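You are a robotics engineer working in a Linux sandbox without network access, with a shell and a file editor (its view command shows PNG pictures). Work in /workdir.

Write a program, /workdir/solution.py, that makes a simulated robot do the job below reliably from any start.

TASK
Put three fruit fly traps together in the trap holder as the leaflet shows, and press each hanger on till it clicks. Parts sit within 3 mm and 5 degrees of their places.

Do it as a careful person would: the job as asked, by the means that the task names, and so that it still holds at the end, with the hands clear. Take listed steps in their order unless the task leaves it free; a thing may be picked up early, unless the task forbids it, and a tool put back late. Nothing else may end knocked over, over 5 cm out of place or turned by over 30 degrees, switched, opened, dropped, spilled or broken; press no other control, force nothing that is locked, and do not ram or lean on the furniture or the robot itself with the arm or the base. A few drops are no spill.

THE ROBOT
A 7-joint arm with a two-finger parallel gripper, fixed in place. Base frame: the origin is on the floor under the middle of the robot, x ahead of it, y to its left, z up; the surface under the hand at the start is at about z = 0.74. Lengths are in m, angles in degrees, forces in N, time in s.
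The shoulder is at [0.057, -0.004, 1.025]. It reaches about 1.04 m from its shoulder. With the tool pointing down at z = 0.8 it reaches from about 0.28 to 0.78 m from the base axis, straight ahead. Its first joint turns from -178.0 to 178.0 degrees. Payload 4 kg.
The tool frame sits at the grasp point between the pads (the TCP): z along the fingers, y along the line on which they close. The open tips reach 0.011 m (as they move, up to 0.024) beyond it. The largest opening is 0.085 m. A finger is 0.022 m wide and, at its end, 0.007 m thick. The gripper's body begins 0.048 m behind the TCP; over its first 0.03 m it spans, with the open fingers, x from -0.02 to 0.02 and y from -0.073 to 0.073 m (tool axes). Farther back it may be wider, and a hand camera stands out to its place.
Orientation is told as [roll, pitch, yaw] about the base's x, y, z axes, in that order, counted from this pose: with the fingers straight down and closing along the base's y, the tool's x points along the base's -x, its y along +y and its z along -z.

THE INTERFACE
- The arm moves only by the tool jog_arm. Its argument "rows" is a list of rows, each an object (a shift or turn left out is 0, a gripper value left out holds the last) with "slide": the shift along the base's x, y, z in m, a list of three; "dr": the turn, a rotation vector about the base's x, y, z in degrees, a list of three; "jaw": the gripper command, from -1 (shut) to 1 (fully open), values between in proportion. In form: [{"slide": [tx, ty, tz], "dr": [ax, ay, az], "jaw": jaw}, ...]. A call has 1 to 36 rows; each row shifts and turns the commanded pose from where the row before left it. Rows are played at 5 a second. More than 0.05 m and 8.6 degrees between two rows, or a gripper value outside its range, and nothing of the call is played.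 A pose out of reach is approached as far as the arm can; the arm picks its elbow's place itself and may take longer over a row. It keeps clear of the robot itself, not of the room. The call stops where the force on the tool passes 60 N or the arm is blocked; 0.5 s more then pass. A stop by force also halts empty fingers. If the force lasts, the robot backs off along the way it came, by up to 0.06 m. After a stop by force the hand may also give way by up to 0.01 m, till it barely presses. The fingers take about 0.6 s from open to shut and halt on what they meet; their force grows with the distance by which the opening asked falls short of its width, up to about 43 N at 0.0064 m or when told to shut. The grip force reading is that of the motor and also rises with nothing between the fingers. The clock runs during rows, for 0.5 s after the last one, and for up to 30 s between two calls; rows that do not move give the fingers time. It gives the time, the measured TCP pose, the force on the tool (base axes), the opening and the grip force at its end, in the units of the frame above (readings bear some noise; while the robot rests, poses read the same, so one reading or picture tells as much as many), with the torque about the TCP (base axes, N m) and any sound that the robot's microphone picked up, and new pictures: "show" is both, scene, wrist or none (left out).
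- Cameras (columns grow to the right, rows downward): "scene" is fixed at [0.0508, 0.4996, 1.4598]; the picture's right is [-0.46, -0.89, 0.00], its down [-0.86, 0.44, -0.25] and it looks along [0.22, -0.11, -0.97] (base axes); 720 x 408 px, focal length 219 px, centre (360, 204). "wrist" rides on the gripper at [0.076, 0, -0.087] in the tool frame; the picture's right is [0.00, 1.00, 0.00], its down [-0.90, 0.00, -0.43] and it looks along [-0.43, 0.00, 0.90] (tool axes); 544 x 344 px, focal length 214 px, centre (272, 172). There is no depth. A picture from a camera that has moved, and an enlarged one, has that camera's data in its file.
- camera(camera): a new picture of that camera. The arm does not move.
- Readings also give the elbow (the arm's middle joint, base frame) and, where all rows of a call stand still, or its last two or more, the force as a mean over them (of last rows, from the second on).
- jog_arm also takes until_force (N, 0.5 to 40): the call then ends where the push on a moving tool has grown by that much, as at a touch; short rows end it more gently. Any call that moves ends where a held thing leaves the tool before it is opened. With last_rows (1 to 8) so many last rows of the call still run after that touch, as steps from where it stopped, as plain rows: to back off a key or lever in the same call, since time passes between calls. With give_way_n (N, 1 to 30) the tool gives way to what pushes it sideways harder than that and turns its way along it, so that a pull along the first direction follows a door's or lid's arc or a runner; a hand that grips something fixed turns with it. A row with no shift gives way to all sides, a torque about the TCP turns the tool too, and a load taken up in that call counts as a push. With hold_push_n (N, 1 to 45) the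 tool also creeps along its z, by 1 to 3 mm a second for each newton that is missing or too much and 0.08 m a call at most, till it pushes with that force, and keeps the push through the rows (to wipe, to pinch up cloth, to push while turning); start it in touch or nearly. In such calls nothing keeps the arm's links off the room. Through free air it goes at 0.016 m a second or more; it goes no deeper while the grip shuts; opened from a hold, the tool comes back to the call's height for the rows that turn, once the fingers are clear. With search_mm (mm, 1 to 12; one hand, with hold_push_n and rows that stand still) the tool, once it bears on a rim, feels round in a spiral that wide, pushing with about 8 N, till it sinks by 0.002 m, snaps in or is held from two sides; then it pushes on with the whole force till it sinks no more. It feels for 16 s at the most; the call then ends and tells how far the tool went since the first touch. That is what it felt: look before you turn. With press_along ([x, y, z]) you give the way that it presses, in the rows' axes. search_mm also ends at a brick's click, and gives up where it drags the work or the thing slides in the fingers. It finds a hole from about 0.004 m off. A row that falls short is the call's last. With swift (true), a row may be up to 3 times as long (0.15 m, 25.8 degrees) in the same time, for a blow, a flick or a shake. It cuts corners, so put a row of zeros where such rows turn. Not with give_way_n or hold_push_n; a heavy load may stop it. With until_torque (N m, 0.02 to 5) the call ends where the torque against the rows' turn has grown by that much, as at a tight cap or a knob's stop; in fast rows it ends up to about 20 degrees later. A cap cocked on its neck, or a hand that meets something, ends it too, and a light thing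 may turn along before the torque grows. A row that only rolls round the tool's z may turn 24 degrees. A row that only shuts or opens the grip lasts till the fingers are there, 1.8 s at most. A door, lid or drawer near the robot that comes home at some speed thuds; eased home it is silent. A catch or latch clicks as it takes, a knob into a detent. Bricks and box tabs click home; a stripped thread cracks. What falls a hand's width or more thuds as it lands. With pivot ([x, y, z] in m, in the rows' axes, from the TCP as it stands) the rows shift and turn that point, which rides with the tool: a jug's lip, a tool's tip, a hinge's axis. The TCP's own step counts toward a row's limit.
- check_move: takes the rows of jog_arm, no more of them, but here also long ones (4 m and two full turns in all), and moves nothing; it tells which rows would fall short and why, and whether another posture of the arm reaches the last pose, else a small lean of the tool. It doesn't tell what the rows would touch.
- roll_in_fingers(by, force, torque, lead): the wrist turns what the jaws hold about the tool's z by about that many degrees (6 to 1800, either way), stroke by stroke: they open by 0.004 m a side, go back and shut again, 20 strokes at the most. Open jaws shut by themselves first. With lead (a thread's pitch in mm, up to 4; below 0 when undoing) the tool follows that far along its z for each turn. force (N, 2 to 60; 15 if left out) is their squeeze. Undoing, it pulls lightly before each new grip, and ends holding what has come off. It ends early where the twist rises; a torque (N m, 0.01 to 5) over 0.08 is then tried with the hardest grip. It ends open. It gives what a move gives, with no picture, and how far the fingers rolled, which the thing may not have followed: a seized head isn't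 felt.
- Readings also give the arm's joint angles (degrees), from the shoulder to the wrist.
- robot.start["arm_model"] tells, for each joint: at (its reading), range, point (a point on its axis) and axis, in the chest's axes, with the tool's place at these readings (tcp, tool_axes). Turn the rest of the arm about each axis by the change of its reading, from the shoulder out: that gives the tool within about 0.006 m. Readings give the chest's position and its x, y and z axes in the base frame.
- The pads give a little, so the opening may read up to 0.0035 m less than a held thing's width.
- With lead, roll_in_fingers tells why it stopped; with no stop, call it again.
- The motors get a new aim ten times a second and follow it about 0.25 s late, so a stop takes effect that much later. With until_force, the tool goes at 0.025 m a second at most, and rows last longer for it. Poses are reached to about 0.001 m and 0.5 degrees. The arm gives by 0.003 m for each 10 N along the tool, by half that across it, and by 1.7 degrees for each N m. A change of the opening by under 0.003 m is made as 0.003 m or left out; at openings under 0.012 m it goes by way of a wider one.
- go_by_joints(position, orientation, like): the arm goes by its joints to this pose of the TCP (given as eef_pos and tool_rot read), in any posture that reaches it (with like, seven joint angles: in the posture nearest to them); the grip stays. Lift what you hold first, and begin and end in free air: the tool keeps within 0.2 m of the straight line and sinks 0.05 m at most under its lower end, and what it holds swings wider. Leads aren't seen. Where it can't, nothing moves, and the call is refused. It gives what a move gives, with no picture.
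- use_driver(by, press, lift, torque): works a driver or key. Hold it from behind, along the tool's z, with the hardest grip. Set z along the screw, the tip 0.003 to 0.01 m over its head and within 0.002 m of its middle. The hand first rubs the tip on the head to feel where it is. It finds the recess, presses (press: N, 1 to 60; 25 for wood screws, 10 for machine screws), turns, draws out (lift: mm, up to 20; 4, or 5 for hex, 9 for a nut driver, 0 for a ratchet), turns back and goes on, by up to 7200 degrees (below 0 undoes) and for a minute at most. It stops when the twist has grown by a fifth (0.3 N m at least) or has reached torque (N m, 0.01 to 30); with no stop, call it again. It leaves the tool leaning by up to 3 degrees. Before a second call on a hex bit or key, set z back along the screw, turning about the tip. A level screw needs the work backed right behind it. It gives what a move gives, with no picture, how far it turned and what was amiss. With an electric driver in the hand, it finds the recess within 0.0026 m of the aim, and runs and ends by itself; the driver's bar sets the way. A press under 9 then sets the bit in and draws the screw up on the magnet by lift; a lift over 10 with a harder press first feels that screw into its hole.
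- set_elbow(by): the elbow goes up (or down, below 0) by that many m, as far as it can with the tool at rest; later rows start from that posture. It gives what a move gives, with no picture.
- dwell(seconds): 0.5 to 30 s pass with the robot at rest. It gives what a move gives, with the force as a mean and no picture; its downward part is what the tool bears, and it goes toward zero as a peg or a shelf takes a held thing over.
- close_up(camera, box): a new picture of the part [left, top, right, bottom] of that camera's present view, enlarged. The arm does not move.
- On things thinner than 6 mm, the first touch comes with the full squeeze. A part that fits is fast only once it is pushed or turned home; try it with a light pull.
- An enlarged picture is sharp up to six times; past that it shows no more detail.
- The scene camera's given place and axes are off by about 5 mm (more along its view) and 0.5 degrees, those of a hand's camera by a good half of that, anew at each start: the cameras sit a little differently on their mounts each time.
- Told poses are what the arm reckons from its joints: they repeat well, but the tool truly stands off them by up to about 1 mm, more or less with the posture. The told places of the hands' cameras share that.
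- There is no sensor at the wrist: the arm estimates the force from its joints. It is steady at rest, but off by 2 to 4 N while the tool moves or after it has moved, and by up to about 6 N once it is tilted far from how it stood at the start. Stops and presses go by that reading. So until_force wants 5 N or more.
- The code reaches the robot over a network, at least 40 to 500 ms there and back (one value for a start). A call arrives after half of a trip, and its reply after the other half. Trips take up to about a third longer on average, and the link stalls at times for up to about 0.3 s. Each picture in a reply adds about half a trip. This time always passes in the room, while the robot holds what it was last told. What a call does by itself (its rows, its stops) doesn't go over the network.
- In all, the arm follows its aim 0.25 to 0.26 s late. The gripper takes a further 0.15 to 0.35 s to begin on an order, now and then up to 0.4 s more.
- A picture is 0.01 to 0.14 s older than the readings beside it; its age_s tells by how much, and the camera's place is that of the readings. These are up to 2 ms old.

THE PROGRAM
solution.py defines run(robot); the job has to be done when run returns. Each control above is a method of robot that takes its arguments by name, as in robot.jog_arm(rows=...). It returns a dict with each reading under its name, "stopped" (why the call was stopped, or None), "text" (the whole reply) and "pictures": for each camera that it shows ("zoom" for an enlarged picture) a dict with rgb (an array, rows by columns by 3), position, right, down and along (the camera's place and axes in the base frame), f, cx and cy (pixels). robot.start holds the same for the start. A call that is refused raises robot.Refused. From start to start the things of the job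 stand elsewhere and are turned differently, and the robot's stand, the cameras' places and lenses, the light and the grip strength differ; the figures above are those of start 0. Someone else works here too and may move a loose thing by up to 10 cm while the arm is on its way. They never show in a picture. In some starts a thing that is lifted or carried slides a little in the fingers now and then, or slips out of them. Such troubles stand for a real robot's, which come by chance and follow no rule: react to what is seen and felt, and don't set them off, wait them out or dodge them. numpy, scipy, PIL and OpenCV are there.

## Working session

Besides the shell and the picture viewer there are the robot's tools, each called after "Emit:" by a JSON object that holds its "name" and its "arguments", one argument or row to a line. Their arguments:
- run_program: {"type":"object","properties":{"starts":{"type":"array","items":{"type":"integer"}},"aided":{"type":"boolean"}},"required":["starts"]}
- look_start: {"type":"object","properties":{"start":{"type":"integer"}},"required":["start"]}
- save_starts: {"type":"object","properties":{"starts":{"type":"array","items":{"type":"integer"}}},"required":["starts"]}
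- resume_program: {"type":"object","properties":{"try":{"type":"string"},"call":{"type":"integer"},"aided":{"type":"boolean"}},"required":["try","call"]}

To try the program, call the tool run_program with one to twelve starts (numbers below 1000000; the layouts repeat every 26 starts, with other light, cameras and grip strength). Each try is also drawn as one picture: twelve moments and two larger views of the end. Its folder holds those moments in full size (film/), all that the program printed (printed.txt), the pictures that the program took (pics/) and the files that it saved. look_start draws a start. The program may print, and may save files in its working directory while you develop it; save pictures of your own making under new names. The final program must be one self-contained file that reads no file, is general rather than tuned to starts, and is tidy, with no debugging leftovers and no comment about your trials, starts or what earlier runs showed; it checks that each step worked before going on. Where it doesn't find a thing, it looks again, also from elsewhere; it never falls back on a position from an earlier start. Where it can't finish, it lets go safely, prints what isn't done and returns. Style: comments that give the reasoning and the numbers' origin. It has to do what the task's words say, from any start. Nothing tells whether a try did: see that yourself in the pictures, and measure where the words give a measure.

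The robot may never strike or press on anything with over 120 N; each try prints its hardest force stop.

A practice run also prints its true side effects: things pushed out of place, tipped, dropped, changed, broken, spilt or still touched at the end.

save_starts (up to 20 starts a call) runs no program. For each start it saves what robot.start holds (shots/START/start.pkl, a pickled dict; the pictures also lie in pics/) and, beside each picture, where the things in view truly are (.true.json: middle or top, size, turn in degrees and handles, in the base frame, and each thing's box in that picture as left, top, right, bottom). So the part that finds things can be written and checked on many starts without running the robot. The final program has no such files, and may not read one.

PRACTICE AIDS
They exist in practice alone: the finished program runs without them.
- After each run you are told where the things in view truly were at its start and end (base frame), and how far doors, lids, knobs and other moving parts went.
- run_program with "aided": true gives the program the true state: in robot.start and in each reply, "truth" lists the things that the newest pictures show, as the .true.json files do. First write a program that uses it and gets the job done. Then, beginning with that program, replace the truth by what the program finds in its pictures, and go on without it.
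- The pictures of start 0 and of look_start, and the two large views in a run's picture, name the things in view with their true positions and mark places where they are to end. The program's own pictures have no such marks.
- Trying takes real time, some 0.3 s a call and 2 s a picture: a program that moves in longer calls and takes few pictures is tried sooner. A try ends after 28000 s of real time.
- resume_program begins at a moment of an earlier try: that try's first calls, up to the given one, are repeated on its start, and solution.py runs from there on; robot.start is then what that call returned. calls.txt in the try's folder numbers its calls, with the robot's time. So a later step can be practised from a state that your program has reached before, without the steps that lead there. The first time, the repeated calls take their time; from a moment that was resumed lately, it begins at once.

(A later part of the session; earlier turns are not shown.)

```bash
cd /workdir && cat src/h_*.py; cat dev/hook.py
```

```text
# ---------------------------------------------------------------- the job

class Job:
    TOUCH = 7.0                 # N; the force reading wanders by up to 4 N while the arm moves
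    SQUEEZE = 7 * MM            # asking this much under a part's width gives the full grip
    PRESS = 35.0                # N; push fits take up to 30 N
    # The task allows 3 mm and 5 degrees, and the camera measures to about 1 mm and 1.5 degrees.
    OFF_CENTRE, OFF_LINE = 2 * MM, 3.0

    def __init__(self, robot):
        self.arm = Arm(robot)
        self.eyes = Eyes(robot, self.arm)
        self.held = None        # a Thing whose frame is in the hand's axes
        self.plan = None        # the plan by which it was taken
        self.upset = False      # a mishap has happened since the last look round
        self.clicked = set()    # the rings whose hangers have clicked

    @property
    def scene(self):
        return self.eyes.scene

    def do(self):
        self.persist(self.eyes.explore)
        for shape in ORDER if self.scene else ():
            self.persist(self.make_room, shape)
            for ring in range(3):
                self.persist(self.add, shape, ring)
                self.persist(self.secure, ring)
        with contextlib.suppress(Mishap):
            self.free_hand()
            self.eyes.travel(self.arm.polar(0.45, self.arm.azimuth(self.arm.aim.tcp), Eyes.HIGH, 0))
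        self.report()

    def persist(self, step, *arguments):
        """Does a step; after a mishap it frees the hand, looks round and tries anew."""
        for _ in range(8):
            try:
                if self.upset and self.scene:
                    self.free_hand()
                    self.eyes.survey()
                self.upset = False
                return step(*arguments)
            except Mishap as mishap:
                print(f'Looking again, since {mishap}.')
                self.upset = True
            except Failure as failure:
                print(f'Leaving a step undone, since {failure}.')
                return

    def report(self):
        faults = []
        for ring in range(3):
            lacking = ORDER[len(self.scene.traps[ring]) if self.scene else 0:]
            fault = 'it lacks its ' + ', '.join(shape.name for shape in lacking) if lacking else self.fault(ring)
            if fault:
                faults.append(f'Trap {ring + 1} is not done: {fault}.')
        print('\n'.join(faults) or 'All three traps are together, and each hanger has clicked.')

    def fault(self, ring):
        """What is wrong with a trap that has all its parts, or None."""
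        holder, hanger = self.scene.holder, self.scene.traps[ring][-1].frame
        if ring not in self.clicked:
            return 'its hanger has not clicked'
        if apart(hanger.origin, ring_frames(holder)[ring].origin) > self.OFF_CENTRE:
            return 'it stands off the middle of its ring'
        if abs(wrap(bearing(hanger.axes[:, 0]) - bearing(holder.axes[:, 0]), 180)) > self.OFF_LINE:
            return "its hanger's eye does not lie along the holder"
        return None

    # -------- choosing

    def plan_seat(self, thing, ring):
        """A plan that takes a part straight into a trap, or None."""
        scene, shape = self.scene, thing.shape
        if not thing.upright:
            return None
        if shape is HANGER:     # held with its eye edge on to the camera, which shows the eye's angle best
            taking = leaving = (0, 180)
        else:                   # the camera faces the stem, or looks along the holder, as the part comes up to it
            taking = ALL_ROUND
            leaving = tuple(spin for spin in ALL_ROUND if shape is BOWL or scene.side(thing.middle) * level(spin)[1] < 0.01)
        trap = tuple(scene.traps[ring])
        target = Site(scene.seat(shape, ring).shifted(SLIDE.get(shape, 0) * UP), leaving, trap)
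        return scene.plan(shape, Site(thing.frame, taking), [target], scene.cloud((thing,) + trap))

    def plan_stand(self, thing, spots, cloud):
        return self.scene.plan(thing.shape, Site(thing.level), [Site(Frame(spot, np.eye(3))) for spot in spots], cloud)

    def plan_table(self, thing):
        """A plan that puts a part on a free spot: upright, or else lying so that it can be stood up from there."""
        scene, shape = self.scene, thing.shape
        spots, cloud = scene.free_spots(thing), scene.cloud([thing])
        plan = self.plan_stand(thing, spots, cloud)
        if plan or thing.upright:
            return plan
        later = scene.cloud([thing], ORDER)
        for spot in spots:
            lying = [resting_frame(shape, spot, shape.rests[1], heading) for heading in range(0, 360, 45)]
            chances = [(self.plan_stand(Thing(shape, frame), [spot], later), frame) for frame in lying]
            chances = sorted((chance for chance in chances if chance[0]), key=lambda chance: chance[0].cost)
            plan = scene.plan(shape, Site(thing.level), [Site(frame) for _, frame in chances[:3]], cloud)
            if plan:
                return plan
        return None

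    @staticmethod
    def handiest(things, planner):
        """The part for which the planner has the best plan, or None."""
        plans = [(planner(thing), thing) for thing in things]
        plans = [(round(plan.target.frame.tilt), plan.cost, k) for k, (plan, _) in enumerate(plans) if plan]
        return things[min(plans)[2]] if plans else None

    def make_room(self, next_shape):
        """Moves the parts of later steps that the hand could no longer get at once the traps have grown."""
        scene = self.scene
        for stage in range(ORDER.index(next_shape) + 2, len(ORDER) + 1):
            built = ORDER[:stage]
            for thing in [thing for thing in scene.loose if thing.shape is built[-1]]:
                gone = [other for other in scene.loose if other.shape in built]
                if scene.ease(thing, scene.cloud(gone, built)) > 1.6 and self.plan_table(thing):
                    self.shift(thing)

    def add(self, shape, ring):
        """Puts the handiest part of a kind into a trap, after standing it up or clearing the way if need be."""
        scene, to_seat = self.scene, functools.partial(self.plan_seat, ring=ring)
        for _ in range(8):
            if scene.due(ring) is not shape:
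                return
            things = [thing for thing in scene.loose if thing.shape is shape]
            if not things:
                raise Failure(f'no further {shape.name} was found')
            things = [thing for thing in things if scene.blocks(thing, ring)] or things
            if thing := self.handiest(things, to_seat):
                self.take(thing, to_seat)
                return self.fit(ring)
            neighbours = [other for other in scene.loose
                          if other not in things and any(apart(other.middle, t.middle) < 0.13 for t in things)]
            thing = self.handiest(things, self.plan_table) or self.handiest(neighbours, self.plan_table)
            if not thing:
                raise Failure(f'the hand cannot get at a {shape.name}')
            self.shift(thing)
        raise Failure(f'no {shape.name} would stand ready')

    # -------- handling

    def shift(self, thing):
        self.take(thing, self.plan_table)
        self.set_down(self.plan.leave, self.plan.target.frame)

    @contextlib.contextmanager
    def attempt(self, pose):
        """If a move to or from this pose goes wrong, later plans prefer other ways."""
        try:
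            yield
        except Mishap:
            self.scene.shunned.append(pose)
            raise

    def take(self, thing, planner):
        """Picks a part up by the planner's plan, after a look from just behind the grip."""
        arm, shape = self.arm, thing.shape
        arm.set_jaws(shape.width + PLAY)
        for looks in range(4):
            plan = planner(thing)
            if plan is None:
                raise Mishap(f'the hand cannot get at the {shape.name} as it lies')
            ready = plan.take.backed(BACK)
            if looks and np.linalg.norm(ready.tcp - arm.aim.tcp) < 0.012 and abs(wrap(ready.heading - arm.aim.heading)) < 20:
                break
            with self.attempt(plan.take):
                self.eyes.travel(ready)
            if not self.eyes.confirm(thing):
                self.scene.loose.remove(thing)
                self.eyes.last_seen[shape] = thing.middle
                raise Mishap(f'the {shape.name} is no longer where it was')
        self.scene.loose.remove(thing)
        self.grip(thing, plan)
        arm.move(plan.take.shifted(0.025 * UP), step=0.01)

    def grip(self, thing, plan):
        """Closes the jaws on a part, from just behind the grip."""
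        arm, shape, ready = self.arm, thing.shape, plan.take.backed(BACK)
        self.eyes.last_seen[shape] = thing.middle
        with self.attempt(plan.take):
            arm.move(ready)
            if arm.feel(plan.take, self.TOUCH):
                arm.move(ready)
                raise Mishap(f'the hand met something on its way to the {shape.name}')
            arm.set_jaws(shape.width - self.SQUEEZE)
            if not -5 * MM < arm.opening - shape.width < 2 * MM:    # the pads give by up to 3.5 mm
                arm.set_jaws(shape.width + PLAY)
                arm.move(ready)
                raise Mishap(f'the jaws did not close on the {shape.name} as they should')
        in_hand = arm.pose.frame.inverse() @ thing.frame
        # The closing jaws have centred the part between them.
        off_centre = in_hand.out(plan.hold.height * UP)[1]
        self.held, self.plan = Thing(shape, in_hand.shifted([0, -off_centre, 0])), plan

    def holding(self):
        """Empty jaws close to the opening asked, 7 mm under the part's width."""
        return self.held is not None and self.arm.opening > self.held.shape.width - 5 * MM

    def check_grip(self):
        if not self.holding():
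            raise Mishap(f'the {self.held.shape.name} slipped from the fingers')

    def gauge(self):
        """Measures how the held part sits in the hand."""
        self.check_grip()
        shape = self.held.shape
        view = self.eyes.close_look(shape, self.arm.pose.frame.out(self.held.middle))
        hand = view.tool
        expected = hand @ self.held.frame
        # Between flat pads it can slide along them and turn about the line on which they close.
        slid = [expected.turned(rotvec(math.radians(angle) * hand.axes[:, 1]), hand.origin) for angle in range(-30, 31, 5)]
        slid = search([view], shape, slid, lattice(hand.axes.T[::2], 0.015, 1.5 * MM), 1.5 * MM)[0]
        freedom = 2, 0.5, 2, 0.7, 2, 6 if shape is HANGER else 0
        stayed, moved = (refine([view], shape, frame, hand.axes, freedom) for frame in (expected, slid))
        frame, found = moved if moved[1] > stayed[1] + 0.08 else stayed
        if found < 0.3:
            raise Mishap(f'the {shape.name} does not sit in the hand as it should')
        self.held.frame = hand.inverse() @ frame

    def placing(self, target, align=False):
        """The hand's pose that brings the held part to a frame, with the least turning.

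        align: a hanger's eye is also turned into the frame's xz plane.
        """
        part = self.arm.pose.frame @ self.held.frame
        axes = Rotation.align_vectors(target.axis, part.axis)[0].as_matrix() @ part.axes
        if align:
            axes = turn('z', wrap(bearing(target.axes[:, 0]) - bearing(axes[:, 0]), 180)) @ axes
        return Pose.of(Frame(target.origin, axes) @ self.held.frame.inverse())

    def let_go(self, away):
        shape, self.held = self.held.shape, None
        self.arm.set_jaws(shape.width + PLAY)
        self.arm.move(away, step=0.02)

    def set_down(self, pose, target):
        """Puts the held part on the table at a frame, where the hand will have about this pose."""
        arm, shape = self.arm, self.held.shape
        self.eyes.travel(pose.shifted(0.04 * UP), self.held)
        self.gauge()
        down = self.placing(target)
        down = down.shifted(max(0.0, MM - hand_height(down.frame, shape.width)) * UP)
        arm.move(down.shifted(0.015 * UP))
        if arm.feel(down, self.TOUCH, 0.003) and arm.pose.tcp[2] > down.tcp[2] + 4 * MM:
            self.scene.shunned.append(pose)
            raise Mishap(f'the {shape.name} did not get down to the table')
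        self.scene.loose.append(Thing(shape, down.frame @ self.held.frame))
        self.let_go(arm.aim.backed(BACK))

    def free_hand(self):
        """Puts a part that is still held back where it came from, or else down where the hand is."""
        arm = self.arm
        if self.holding():
            with contextlib.suppress(Mishap):
                self.set_down(self.plan.take, self.plan.source.frame)
        if self.held:
            part = Thing(self.held.shape, arm.pose.frame @ self.held.frame)
            self.eyes.last_seen[part.shape] = part.middle
            if self.holding():
                gap = min(part.points[:, 2].min() - TABLE, hand_height(arm.pose.frame, arm.opening) - MM)
                arm.feel(arm.aim.shifted(-gap * UP), self.TOUCH)
                self.let_go(arm.aim.shifted(0.04 * UP))
            self.held = None

    # -------- building

    def hovers(self, ready):
        """Poses from which to measure the held part, before it goes to the pose ready over its seat.

        Beside the holder a part that slips falls clear of the open trap.  Close to the
        stem the two are measured better against each other, which serves for further tries.
        """
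        shape, scene = self.held.shape, self.scene
        if shape is BOWL:
            return [ready] * 3
        outward = scene.side(self.plan.source.frame.origin) * scene.holder.axes[:, 1]
        beside = ready.shifted((BOARD[1] + shape.radius + MARGIN + 2 * MM) * outward)
        close = ready.shifted(-(shape.radius + 8 * MM) * level(ready.heading))
        return [beside] * int(self.arm.strain(beside) < 0.9) + [close] * 3

    def fit(self, ring):
        """Lowers the held part into its ring, or threads it onto the stem."""
        arm, shape, seat = self.arm, self.held.shape, self.plan.target.frame
        entry = (TABLE + RING.height if shape is BOWL else TABLE + BOARD[2] + BOWL.height) - seat.origin[2]
        clear = (entry + MARGIN + 2 * MM) * UP
        hovers = self.hovers(self.plan.leave.shifted(clear))
        for hover in hovers:
            self.eyes.travel(hover, self.held)
            self.gauge()
            if shape is not BOWL:
                bowl = self.scene.traps[ring][0].frame
                view = self.eyes.look(bowl.out((BOWL.height - 0.01) * UP), 0.03)
                stem, found = refine([view], STEM, bowl, np.eye(3), (1.5, 1.5, 0.3, 0, 0, 0))
                if found < 0.45 and hover is not hovers[-1]:
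                    continue
                seat = Frame(at_height(stem.origin, seat.origin[2]), seat.axes)
            down = self.placing(seat, align=shape is HANGER)
            arm.move(down.shifted(clear), down.shifted((entry + 4 * MM) * UP))
            self.check_grip()
            if self.lower(down.shifted(3 * MM * UP) if shape is HANGER else down):
                break
            self.check_grip()
            arm.move(down.shifted(clear))
        else:
            raise Mishap(f'the {shape.name} would not go down to its seat')
        if shape is HANGER:
            self.press(ring)
        self.leave_trap(ring)

    def lower(self, down):
        """Feels the way down to a pose, the first 12 mm at half speed; false if something held it up."""
        arm = self.arm
        entered = down.shifted(max(0.0, arm.aim.tcp[2] - down.tcp[2] - 0.012) * UP)
        stopped = arm.feel(entered, self.TOUCH, 0.002) or arm.feel(down, self.TOUCH)
        return not stopped or arm.pose.tcp[2] < down.tcp[2] + 3 * MM

    def press(self, ring):
        """Pushes the held hanger down till it clicks.  The arm is springy: a step adds about 3 N."""
        arm, clicks = self.arm, self.arm.clicks
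        for _ in range(20):
            if arm.clicks > clicks or arm.push > self.PRESS or not self.holding():
                break
            if arm.play([arm.aim.shifted(-2 * MM * UP)] * 2):
                break
        arm.play(arm.path(arm.aim, arm.pose, 0.005) + [arm.pose] * 2)     # takes the push off before the jaws open
        if arm.clicks > clicks:
            self.clicked.add(ring)

    def leave_trap(self, ring):
        """Lets go, rises till the tips are 2 cm above a finished trap, and checks the part's seat."""
        arm, shape = self.arm, self.held.shape
        self.eyes.last_seen[shape] = middle = self.scene.seat(shape, ring).out(shape.middle)
        top = TABLE + BOARD[2] + SEAT[HANGER] + HANGER.height
        self.let_go(arm.aim.shifted((top + 0.02 + tip_reach(shape.width) - arm.aim.tcp[2]) * UP))
        if not self.eyes.admit(self.eyes.close_look(shape, middle), shape, ring):
            raise Mishap(f'the {shape.name} does not sit as it should')

    def secure(self, ring):
        """If a trap has all its parts and a fault, grips its hanger where it sits and mends that."""
        arm, scene, trap = self.arm, self.scene, self.scene.traps[ring]
        for _ in range(3):
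            if scene.due(ring) or not self.fault(ring):
                return
            site = Site(trap[-1].frame, (0, 180), tuple(trap[:-1]))
            plan = scene.plan(HANGER, site, [site], scene.cloud(trap))
            if plan is None:
                raise Failure('the hand cannot get at a hanger on its trap')
            arm.set_jaws(HANGER.width + PLAY)
            self.eyes.travel(plan.take.backed(BACK))
            self.grip(trap.pop(), plan)
            self.gauge()
            foot = arm.pose.frame.out(self.held.frame.origin)
            if ring in self.clicked:    # the whole trap hangs on it, and is lifted 1 mm to be moved
                down = self.placing(Frame(at_height(ring_frames(scene.holder)[ring].origin, foot[2]), scene.holder.axes), True)
                arm.move(arm.aim.shifted(MM * UP), down.shifted(MM * UP), down)
            else:
                arm.move(self.placing(Frame(foot, scene.holder.axes), True))
                self.press(ring)
            self.leave_trap(ring)


def run(robot):
    Job(robot).do()


# ======== development hooks (never in the final file)
import pickle, time, traceback, sys, io, zlib
from PIL import Image
np.set_printoptions(precision=1, suppress=True, linewidth=200)
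LOG = open('log.txt', 'w'); DBG = {'n': 0, 'job': None, 'views': [], 'k': 0, 'inject': None}
P_DROP, P_HARD, P_SKEW = DEV_SETTINGS
def log(*a):
    j = DBG['job']; print(f"[{j.arm.reply['time_s']:.0f}]" if j else '', *a, file=LOG, flush=True)
_print = print
def print(*a, **k):
    if 'file' not in k: log('PRINT', *a)
    else: _print(*a, **k)
def truth_err(shape, frame):
    T = [t for t in DBG.get('truth', []) if shape.name.replace('stem', 'bowl') in t['name']]
    if not T: return ''
    mid = frame.out([0, 0, shape.height / 2]); t = min(T, key=lambda t: np.linalg.norm(mid - t['centre']))
    return f"err{(mid - t['centre']) * 1e3} tilt {frame.tilt:.1f}/{t['tilt']}" + (f" yaw {bearing(frame.axes[:, 0]):.1f}/{t['yaw']}" if shape is HANGER else '')
def draw(view, fits):
    im = view.rgb.copy()
    for s, f in fits:
        p, _ = view.edges_of(s, f, 2.5 * MM)
        for x, y in np.round(view.project(f.out(p))).astype(int): im[y:y + 1, x:x + 1] = (255, 0, 255)
    Image.fromarray(im).save(f"o{view.n:03d}.jpg", quality=92)
_View = View.__init__
def vinit(self, picture, opening=None, mount=None):
    _View(self, picture, opening, mount); DBG['n'] += 1; self.n = DBG['n']; self.fits = []
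    DBG['views'].append(({k: picture[k] for k in ('rgb', 'position', 'right', 'down', 'along', 'f', 'cx', 'cy')}, opening, mount, DBG.get('truth'), self.n))
View.__init__ = vinit
_refine = refine
def refine(views, shape, frame, *a, **k):
    f, found = _refine(views, shape, frame, *a, **k)
    who = sys._getframe(1).f_code.co_name; view = views[0]
    if who in ('admit', 'fit', 'confirm'):
        log(f'  v{view.n} {who} {shape.name} found {found:.2f} moved{(f.origin - frame.origin) * 1e3}', truth_err(shape, f)); draw(view, [(shape, f)])
    elif who == '<genexpr>': DBG['gauge'] = DBG.get('gauge', [])[-1:] + [(view, found)]
    return f, found
_gauge = Job.gauge
def gauge(self):
    f0 = self.held.frame
    try: _gauge(self)
    finally:
        if DBG.get('gauge') and self.holding():
            view = DBG['gauge'][0][0]; f = self.held.frame; s = self.held.shape
            log(f"  v{view.n} gauge {s.name} found {[round(g[1], 2) for g in DBG['gauge']]} moved{(f.origin - f0.origin) * 1e3} {np.degrees(np.arccos(min(1, f.axis @ f0.axis))):.1f}deg", truth_err(s, view.tool @ f)); draw(view, [(s, view.tool @ f)])
Job.gauge = gauge
_identify = Eyes.identify
def identify(self, view, shape, *a, **k):
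    t, q = _identify(self, view, shape, *a, **k); f = t.frame
    if view.f > 230 or q > .3 and DBG.get('verbose'): log(f'  v{view.n} identify {shape.name} q{q:.2f} at{self.scene.holder.into(t.middle)[:2] * 100}', truth_err(shape, f))
    if view.f > 230: draw(view, [(shape, f)])
    return t, q
Eyes.identify = identify
_locate = locate
def locate(views, colours, shape, place):
    t0 = time.process_time(); fits = _locate(views, colours, shape, place); f, q = best_of(fits); sc = DBG['job'].scene
    log(f'  v{views[0].n}-{views[-1].n} LOCATE {shape.name} place{place * 1e3} q{q:.2f} at{sc.holder.into(f.out(shape.middle)) * 100} ok{sc.possible(Thing(shape, f))}', truth_err(shape, f), f'cpu{time.process_time() - t0:.0f}')
    for v in views: draw(v, [(shape, f)])
    pickle.dump((shape.name, place, [v.n for v in views], dump_scene(sc)), open(f'L{views[0].n:03d}.pkl', 'wb'))
    return fits
def dump_scene(sc):
    F = lambda f: f and (f.origin, f.axes)
    return dict(holder=F(sc.holder), leaflet=F(sc.leaflet), outline=sc.outline, loose=[(t.shape.name, F(t.frame)) for t in sc.loose], traps=[[(t.shape.name, F(t.frame)) for t in tr] for tr in sc.traps])
_survey = Eyes.survey
def survey(self):
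    log(f"#{DBG['k']} survey"); _survey(self)
    log(f"#{DBG['k']} surveyed; missing", [s.name for s in self.scene.missing()]); pickle.dump(dump_scene(self.scene), open(f"S{DBG['k']:03d}.pkl", 'wb'))
Eyes.survey = survey
class Spy:
    def __init__(self, robot): self.r = robot; self.start = robot.start; self.Refused = robot.Refused
    def __getattr__(self, name):
        def call(**kw):
            inj, j = DBG['inject'], DBG['job']
            if name == 'jog_arm' and inj and j.held and 'until_force' not in kw:
                who = [f.name for f in traceback.extract_stack()]; n = len(kw['rows'])
                if inj[0] == 'hard' and 'fit' in who and 'travel' not in who: inj = ('rows', int(inj[1] * (n - 3)))
                if inj[0] == 'rows':
                    if inj[1] < n:
                        rows = [dict(r) for r in kw['rows'][:inj[1] + 4]]; rows[inj[1]]['jaw'] = min(1, j.arm.jaw + 0.45)
                        self.r.jog_arm(rows=rows); out = self.r.jog_arm(rows=[{'jaw': j.arm.jaw}] * 4); DBG['k'] += 2
                        out['stopped'] = 'the held thing left the tool (injected)'; DBG['inject'] = None
                        log(f"  #{DBG['k']} INJECTED DROP at{j.scene.holder.into(out['eef_pos']) * 100}"); return out
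                    DBG['inject'] = ('rows', inj[1] - n)
            out = getattr(self.r, name)(**kw); DBG['k'] += 1
            if out.get('pictures') and 'truth' in out: DBG['truth'] = out['truth']
            if name == 'jog_arm' and (out['stopped'] or 'reach' in out['text'] or 'heard' in out):
                log(f"  #{DBG['k']} n{len(kw['rows'])} stop={str(out['stopped'])[:60]} at{j.scene.holder.into(out['eef_pos']) * 100 if j.scene else ''} F{np.array(out['force'])} o{out['opening'] * 1e3:.1f}", out.get('heard', ''))
                if out['stopped'] or 'reach' in out['text']: print(DBG['k'], out['text'][:2500], file=open('texts.txt', 'a'))
            return out
        return call
def traced(cls, name, show):
    f = getattr(cls, name)
    def g(self, *a, **k):
        log(f"#{DBG.get('k')} {name}", show(self, *a))
        return f(self, *a, **k)
    setattr(cls, name, g)
def pl(j, t, P):
    h = P.hold; r = DBG['rng']; DBG['inject'] = None
    if r.random() < P_DROP and P.source is not P.target: DBG['inject'] = ('hard', r.random()) if r.random() < P_HARD and P.target.frame.origin[2] > TABLE + .011 and P.target.frame.tilt < 1 else ('rows', int(r.integers(5, 35)))
    return f"{h.shape.name} at{j.scene.holder.into(t.middle) * 100} tilt{t.frame.tilt:.0f} c{P.cost:.2f} p{h.pitch} h{h.height * 1e3:.1f} i{h.inset * 1e3:.0f} take(sw{j.arm.swing(P.take):.0f} l{P.take.lean:.0f} r{P.take.roll:.0f}) leave(sw{j.arm.swing(P.leave):.0f} l{P.leave.lean:.0f}) to{j.scene.holder.into(P.target.frame.origin) * 100} tilt{P.target.frame.tilt:.0f}"
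traced(Job, 'grip', pl)
traced(Job, 'free_hand', lambda j: f'holding {j.holding()} o{j.arm.opening * 1e3:.1f}')
_route = Scene.route
def route(self, goal, opening, held=None):
    t0 = time.process_time(); way = _route(self, goal, opening, held)
    if held or way is None: log('  route', way and f'z{way[0].tcp[2]:.2f} r{self.arm.radius(self.arm.aim.tcp):.2f}>{self.arm.radius(way[0].tcp):.2f}>{self.arm.radius(way[1].tcp):.2f}>{self.arm.radius(goal.tcp):.2f} z{goal.tcp[2]:.2f}', f'cpu{time.process_time() - t0:.1f}')
    return way
Scene.route = route
_placing = Job.placing
def placing(self, target, align=False):
    if P_SKEW and sys._getframe(1).f_code.co_name == 'fit' and DBG['rng'].random() < P_SKEW:
        d = level(DBG['rng'].uniform(0, 360)) * (2.8 if self.held.shape is BOWL else 4) * MM * (self.held.shape is not HANGER)
        target = target.turned(turn('z', 15), target.origin).shifted(d); log('  SKEWED', d * 1e3)
    return _placing(self, target, align)
Job.placing = placing
_press = Job.press
def press(self, ring):
    z0 = self.arm.pose.tcp[2]; _press(self, ring); log(f'  pressed: clicked {ring in self.clicked} sank {(z0 - self.arm.pose.tcp[2]) * 1e3:.1f} F{self.arm.push:.1f}')
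Job.press = press
_run, _init = run, Job.__init__
def init(self, robot): _init(self, robot); DBG['job'] = self
Job.__init__ = init
def run(robot):
    t0, c0 = time.time(), time.process_time()
    DBG['rng'] = np.random.default_rng(zlib.crc32(robot.start['pictures']['wrist']['rgb'].tobytes()))
    try: _run(Spy(robot))
    except Exception: log(traceback.format_exc()); _print(traceback.format_exc()[-400:])
    log('end', f'real {time.time() - t0:.0f} cpu {time.process_time() - c0:.0f}')
    j = DBG['job']
    pickle.dump({'views': DBG['views'], 'tint': j.eyes.tint, 'scene': j.scene and dump_scene(j.scene)}, open('V.pkl', 'wb'))
```

```bash
cd /workdir && cat dev/t_press.py dev/t_grip.py dev/lib.py dev/u5.py dev/u6.py; ls runs
```

```text
import numpy as np
np.set_printoptions(precision=1, suppress=True)
def show(r, tag):
    print(tag, np.array(r['eef_pos'])*1e3, np.array(r['tool_rot']), 'F', np.array(r['force']), 'M', np.round(r['moment'],2).tolist(), r['opening'], r['grip_force'], r.get('heard'), r['stopped'] and r['stopped'][:30])
def pic(robot):
    r = robot.close_up(camera='wrist', box=[226, 200, 318, 290])
    print('   ', [(t['name'][:8], np.round(np.array(t['centre'])*1e3,1).tolist(), t['tilt'], t['yaw']) for t in r['truth'] if t['centre'][2] > .8 and np.hypot(*(np.array(t['centre'][:2]) - P)) < .02])
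def run(robot):
    global P
    P = np.array(robot.start['eef_pos'][:2])
    show(robot.start, 's'); pic(robot)
    for i in range(14):
        r = robot.jog_arm(rows=[{'slide': [0, 0, -0.002]}, {}, {}]); show(r, i)
        if i % 2: pic(robot)
        if r['force'][2] > 42: break
import numpy as np
np.set_printoptions(precision=1, suppress=True)
def show(r, tag):
    print(tag, np.array(r['eef_pos'])*1e3, 'F', np.array(r['force']), r['opening'], r['grip_force'], r.get('heard'), r['stopped'] and r['stopped'][:30])
def run(robot):
    show(robot.start, 's')
    for j in (-0.7, -0.8, -1):
        r = robot.jog_arm(rows=[{'jaw': j}, {}, {}, {}, {}]); show(r, j)
    for i in range(12):
        r = robot.jog_arm(rows=[{'slide': [0, 0, -0.002]}, {}, {}]); show(r, i)
        if r['force'][2] > 42 or r.get('heard'): break
import sys, pickle, re, glob, numpy as np
sys.path.insert(0, '/workdir')
import solution as S
from solution import *
np.set_printoptions(precision=2, suppress=True, linewidth=200)
SH = {s.name: s for s in ORDER}
def views(run):
    d = pickle.load(open(f'/workdir/runs/{run}/V.pkl', 'rb'))
    return {v[4]: v for v in d['views']}, d
def mk(v, blur=0, noise=0, mount=None):
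    p = dict(v[0])
    if blur:
        k = p['f'] / 214
        p['rgb'] = cv2.GaussianBlur(np.asarray(p['rgb']), (0, 0), blur)
    if noise: p['rgb'] = np.clip(p['rgb'] + np.random.default_rng(0).normal(0, noise, p['rgb'].shape), 0, 255).astype(np.uint8)
    return View(p, v[1], v[2] if mount is None else mount)
def lines(run, pat):
    return [l for l in open(f'/workdir/runs/{run}/log.txt') if re.search(pat, l)]
def vnum(l): return int(re.search(r' v(\d+)', l).group(1))
def scene_of(d, arm=None):
    F = lambda f: f and Frame(*f)
    sc = Scene(arm, F(d['holder']), F(d['leaflet']), d['outline'])
    sc.loose = [Thing(SH[n], F(f)) for n, f in d['loose']]
    sc.traps = [[Thing(SH[n], F(f)) for n, f in tr] for tr in d['traps']]
    return sc
RUNS16 = [f'016_start{s}' for s in (1, 2, 3, 4, 5, 7, 8, 9, 10, 11, 12, 26)]
from lib import *
import time
St = pickle.load(open('/workdir/shots/0/start.pkl', 'rb'))
class R: start = St
for run in ('016_start2', '016_start4', '016_start12'):
    V, d = views(run); j = Job(R); sc = j.eyes.scene = scene_of(d['scene'], j.arm)
    for t in sc.loose:
        t0 = time.time(); cloud = sc.cloud([t]); site = Site(t.level); res = []
        for h in holds(t.shape):
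            c, p = sc.access(h, site, sc.approaches(h, site), cloud, 9)
            if p: res.append((round(h.cost + c, 2), h.pitch, round(h.height * 1e3), round(h.inset * 1e3), round(p.lean), round(p.roll)))
        print(run, t.shape.name, sc.holder.into(t.middle)[:2] * 100, 'heading', round(wrap(bearing(t.frame.axis) - bearing(sc.holder.axes[:, 0]))), sorted(res)[:6], round(time.time() - t0))
from lib import *
from PIL import Image, ImageDraw
L = {}
for run in RUNS16:
    V, d = views(run); sc = scene_of(d['scene']); H = sc.holder
    T = []
    for n in range(2, 9):
        for t in V[n][3] or []:
            if not any(u['name'] == t['name'] and apart(u['centre'], t['centre']) < .004 for u in T): T.append(t)
    parts = []
    for t in T:
        s = [s for s in ORDER if s.name in t['name']]
        if not s: continue
        s = s[0]; ax = turn('z', t['yaw'] + 90) @ turn('y', 90) if t['tilt'] > 45 else np.eye(3)
        o = np.array(t['centre']) - ax[:, 2] * s.height / 2; o[2] = TABLE + (.0115 if t['tilt'] > 45 else 0)
        parts.append((s.name, (o, ax)))
    L[run] = dict(d['scene'], loose=parts, traps=[[], [], []])
pickle.dump(L, open('layouts.pkl', 'wb'))
im = Image.new('RGB', (4 * 440, 3 * 250), 'white'); D = ImageDraw.Draw(im)
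for k, (run, d) in enumerate(L.items()):
    sc = scene_of(d); ox, oy = k % 4 * 440 + 220, k // 4 * 250 + 125
    P = lambda p: tuple((sc.holder.into(p)[:2] * [420, -420] + [ox, oy]).tolist())
    D.text((ox - 200, oy - 115), f'{run} n={len(sc.loose)}', fill='black')
    for p in sc.fixed[::3]:
        if p[2] < .78: D.point(P(p), fill='gray')
    for t in sc.loose:
        for p in t.points: D.point(P(p), fill=dict(bowl='orange', cage='green', plug='red', dome='blue', hanger='black')[t.shape.name])
    print(run, [(np.round(sc.holder.into(t.frame.out([0, 0, .0175]))[:2] * 100, 1).tolist(), round(wrap(bearing(t.frame.axis) - bearing(sc.holder.axes[:, 0])))) for t in sc.loose if t.shape is HANGER])
im.save('../m1.png')
002_start1
003_start1
004_start1
005_start1
006_start1
007_start1
008_start12
008_start4
009_start4
010_start0
010_start10
010_start2
010_start3
010_start5
010_start6
010_start8
011_start0
012_start5
013_start0
014_start0
014_start5
014_start6
014_start8
015_start0
016_start1
016_start10
016_start11
016_start12
016_start2
016_start26
016_start3
016_start4
016_start5
016_start7
016_start8
016_start9
017_start8
018_start4
019_start4
020_start8
023_start4
```

```bash
cd /workdir && for r in 018_start4 019_start4 020_start8 023_start4; do echo == $r; head -c 1500 runs/$r/printed.txt; tail -n 5 runs/$r/calls.txt | cut -c1-200; done
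```

```text
== 018_start4
s [364.1 470.5 900.4] [  0.   -0.5 -44.8] F [-0.4  1.5  1.5] M [-0.26, -0.06, 0.2] 0.0228 19.7 None None
    [('lure cag', [364.0, 471.0, 809.0], 0, -46.0), ('trap bow', [364.0, 471.0, 816.0], 0, 4.0), ('lure plu', [364.0, 471.0, 818.0], 0, -49.0), ('trap dom', [364.0, 471.0, 830.0], 0, 75.0), ('trap han', [364.0, 471.0, 891.0], 0, 135.0)]
0 [364.1 470.4 898.3] [ -0.1  -0.5 -44.8] F [0.4 1.1 2.1] M [-0.16, 0.09, 0.21] 0.0228 20.8 None None
1 [364.3 470.7 898. ] [  0.   -0.5 -44.8] F [1.3 1.  4.3] M [-0.17, 0.25, 0.25] 0.0228 20.4 None None
    [('lure cag', [364.0, 471.0, 809.0], 0, -46.0), ('trap bow', [364.0, 471.0, 816.0], 0, 4.0), ('lure plu', [364.0, 471.0, 818.0], 0, -49.0), ('trap dom', [364.0, 471.0, 830.0], 0, 75.0), ('trap han', [364.0, 471.0, 888.0], 0, 135.0)]
2 [364.5 470.8 897.9] [  0.1  -0.4 -44.8] F [0.8 0.3 6.4] M [-0.19, 0.16, 0.3] 0.0228 20.8 None None
3 [364.4 470.7 897.8] [  0.3  -0.4 -44.8] F [0.6 1.7 7.4] M [-0.21, 0.13, 0.27] 0.0228 20.1 None None
    [('lure cag', [364.0, 471.0, 809.0], 0, -46.0), ('trap bow', [364.0, 471.0, 816.0], 0, 4.0), ('lure plu', [364.0, 471.0, 818.0], 0, -49.0), ('trap dom', [364.0, 471.0, 830.0], 0, 75.0), ('trap han', [364.0, 471.0, 888.0], 0, 135.0)]
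4 [364.4 470.9 897.7] [  0.4  -0.4 -44.8] F [ 0.4  1.4 10.3] M [-0.23, 0.14, 0.27] 0.0228 20.3 None None
5 [364.9 471.2 896.5] [  0.4  -0.4 -44.8] F [ 0.   0.9 11.8] M [-0.25, 0.16, 0.25] 0.0228 20.9 None None
    [('lure cag', [364.0, 471.0, 809.0], 0, -46.0), ('trap bow', [3290 777.1 s jog_arm
291 777.1 s close_up
292 778.3 s jog_arm
293 779.5 s jog_arm
294 779.5 s close_up
== 019_start4
s [364.1 470.5 900.4] F [-0.4  1.5  1.5] 0.0228 19.7 None None
-0.7 [364.1 470.5 900.4] F [-0.4  1.6  1.5] 0.0228 33.4 None None
-0.8 [364.1 470.5 900.4] F [-0.4  1.6  1.5] 0.0228 33.1 None None
-1 [364.1 470.5 900.4] F [-0.4  1.6  1.6] 0.0228 32.9 None None
0 [364.  470.5 898.3] F [0.9 1.1 0.4] 0.0228 33.9 None None
1 [364.2 470.8 898. ] F [0.4 0.9 3.1] 0.0228 33.2 None None
2 [364.4 470.9 897.9] F [0.1 0.4 6.3] 0.0228 33.2 None None
3 [364.3 470.9 897.8] F [0.6 1.3 7.6] 0.0228 33.1 None None
4 [364.5 470.9 897.8] F [ 0.3  1.  10.4] 0.0228 32.9 None None
5 [364.7 471.  897.6] F [ 0.   0.5 13.3] 0.0228 33.3 None None
6 [365.  471.1 896.5] F [-1.  -1.  15.7] 0.0228 33.0 snap None
278 770.7 s jog_arm
279 772.0 s jog_arm
280 773.1 s jog_arm
281 774.3 s jog_arm
282 775.5 s jog_arm
== 020_start8
[0.0274, 0.4563, 0.8072] [-0.2, -40.0, -14.8] 121.7
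[(array([47.4, 45.4, 75.1]), 90, -153.0), (array([ 4.2, 45.3, 79.7]), 4, 163.0), (array([19.4, 45.8, 75.1]), 90, 10.0)] None
[(array([47.4, 45.4, 75.1]), 90, -153.0), (array([ 4.2, 45.3, 79.7]), 4, 163.0), (array([19.4, 45.8, 75.1]), 90, 10.0)] None
[(array([47.4, 45.4, 75.1]), 90, -153.0), (array([ 4.2, 45.3, 79.7]), 4, 163.0), (array([19.4, 45.8, 75.1]), 90, 10.0)] None
[(array([47.4, 45.4, 75.1]), 90, -153.0), (array([ 4.2, 45.3, 79.7]), 4, 163.0), (array([19.4, 45.8, 75.1]), 90, 10.0)] None
[(array([47.4, 45.4, 75.1]), 90, -153.0), (array([ 4.2, 45.3, 79.7]), 4, 163.0), (array([19.4, 45.8, 75.1]), 90, 10.0)] None
[(array([47.4, 45.4, 75.1]), 90, -153.0), (array([ 4.2, 45.3, 79.7]), 4, 163.0), (array([19.4, 45.8, 75.1]), 90, 10.0)] None
44 122.2 s camera
45 122.5 s camera
46 122.8 s camera
47 123.1 s camera
48 123.4 s camera
== 023_start4
    [('bowl', [364.0, 471.0, 816.0], 0, 4.0), ('dome', [363.0, 470.0, 830.0], 0, 75.0), ('hanger', [364.0, 471.0, 889.0], 0, 139.0)]
None 0.0
0 [ 0.8  0.  -0.1] [0.7, 1.7, 0.6] 0.0 None
1 [ 0.7 -0.3 -2.2] [1.2, 0.8, 0.8] 0.0 None
2 [ 1.   0.1 -2.3] [0.0, 0.7, 4.0] 0.0 None
3 [ 1.3  0.7 -2.5] [-0.8, 0.2, 6.8] 0.0 None
4 [ 1.4  0.5 -2.7] [-1.1, 0.5, 9.5] 0.0 None
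5 [ 1.5  1.8 -2.9] [-2.0, 0.3, 12.3] 0.0 None
6 [ 1.6  2.2 -3.3] [-2.0, 1.5, 13.5] 0.0 None
7 [ 1.3  1.5 -3.7] [-1.7, 0.3, 15.4] 0.0 snap
    [('bowl', [364.0, 471.0, 816.0], 0, 4.0), ('dome', [364.0, 471.0, 830.0], 0, 78.0), ('hanger', [365.0, 472.0, 887.0], 2, 138.0)]
None
    [('bowl', [364.0, 471.0, 816.0], 0, 4.0), ('dome', [364.0, 471.0, 830.0], 0, 78.0), ('hanger', [364.0, 471.0, 887.0], 0, 138.0)]
304 799.3 s jog_arm
305 800.2 s jog_arm
306 800.3 s camera
307 801.3 s jog_arm
308 801.4 s camera
```

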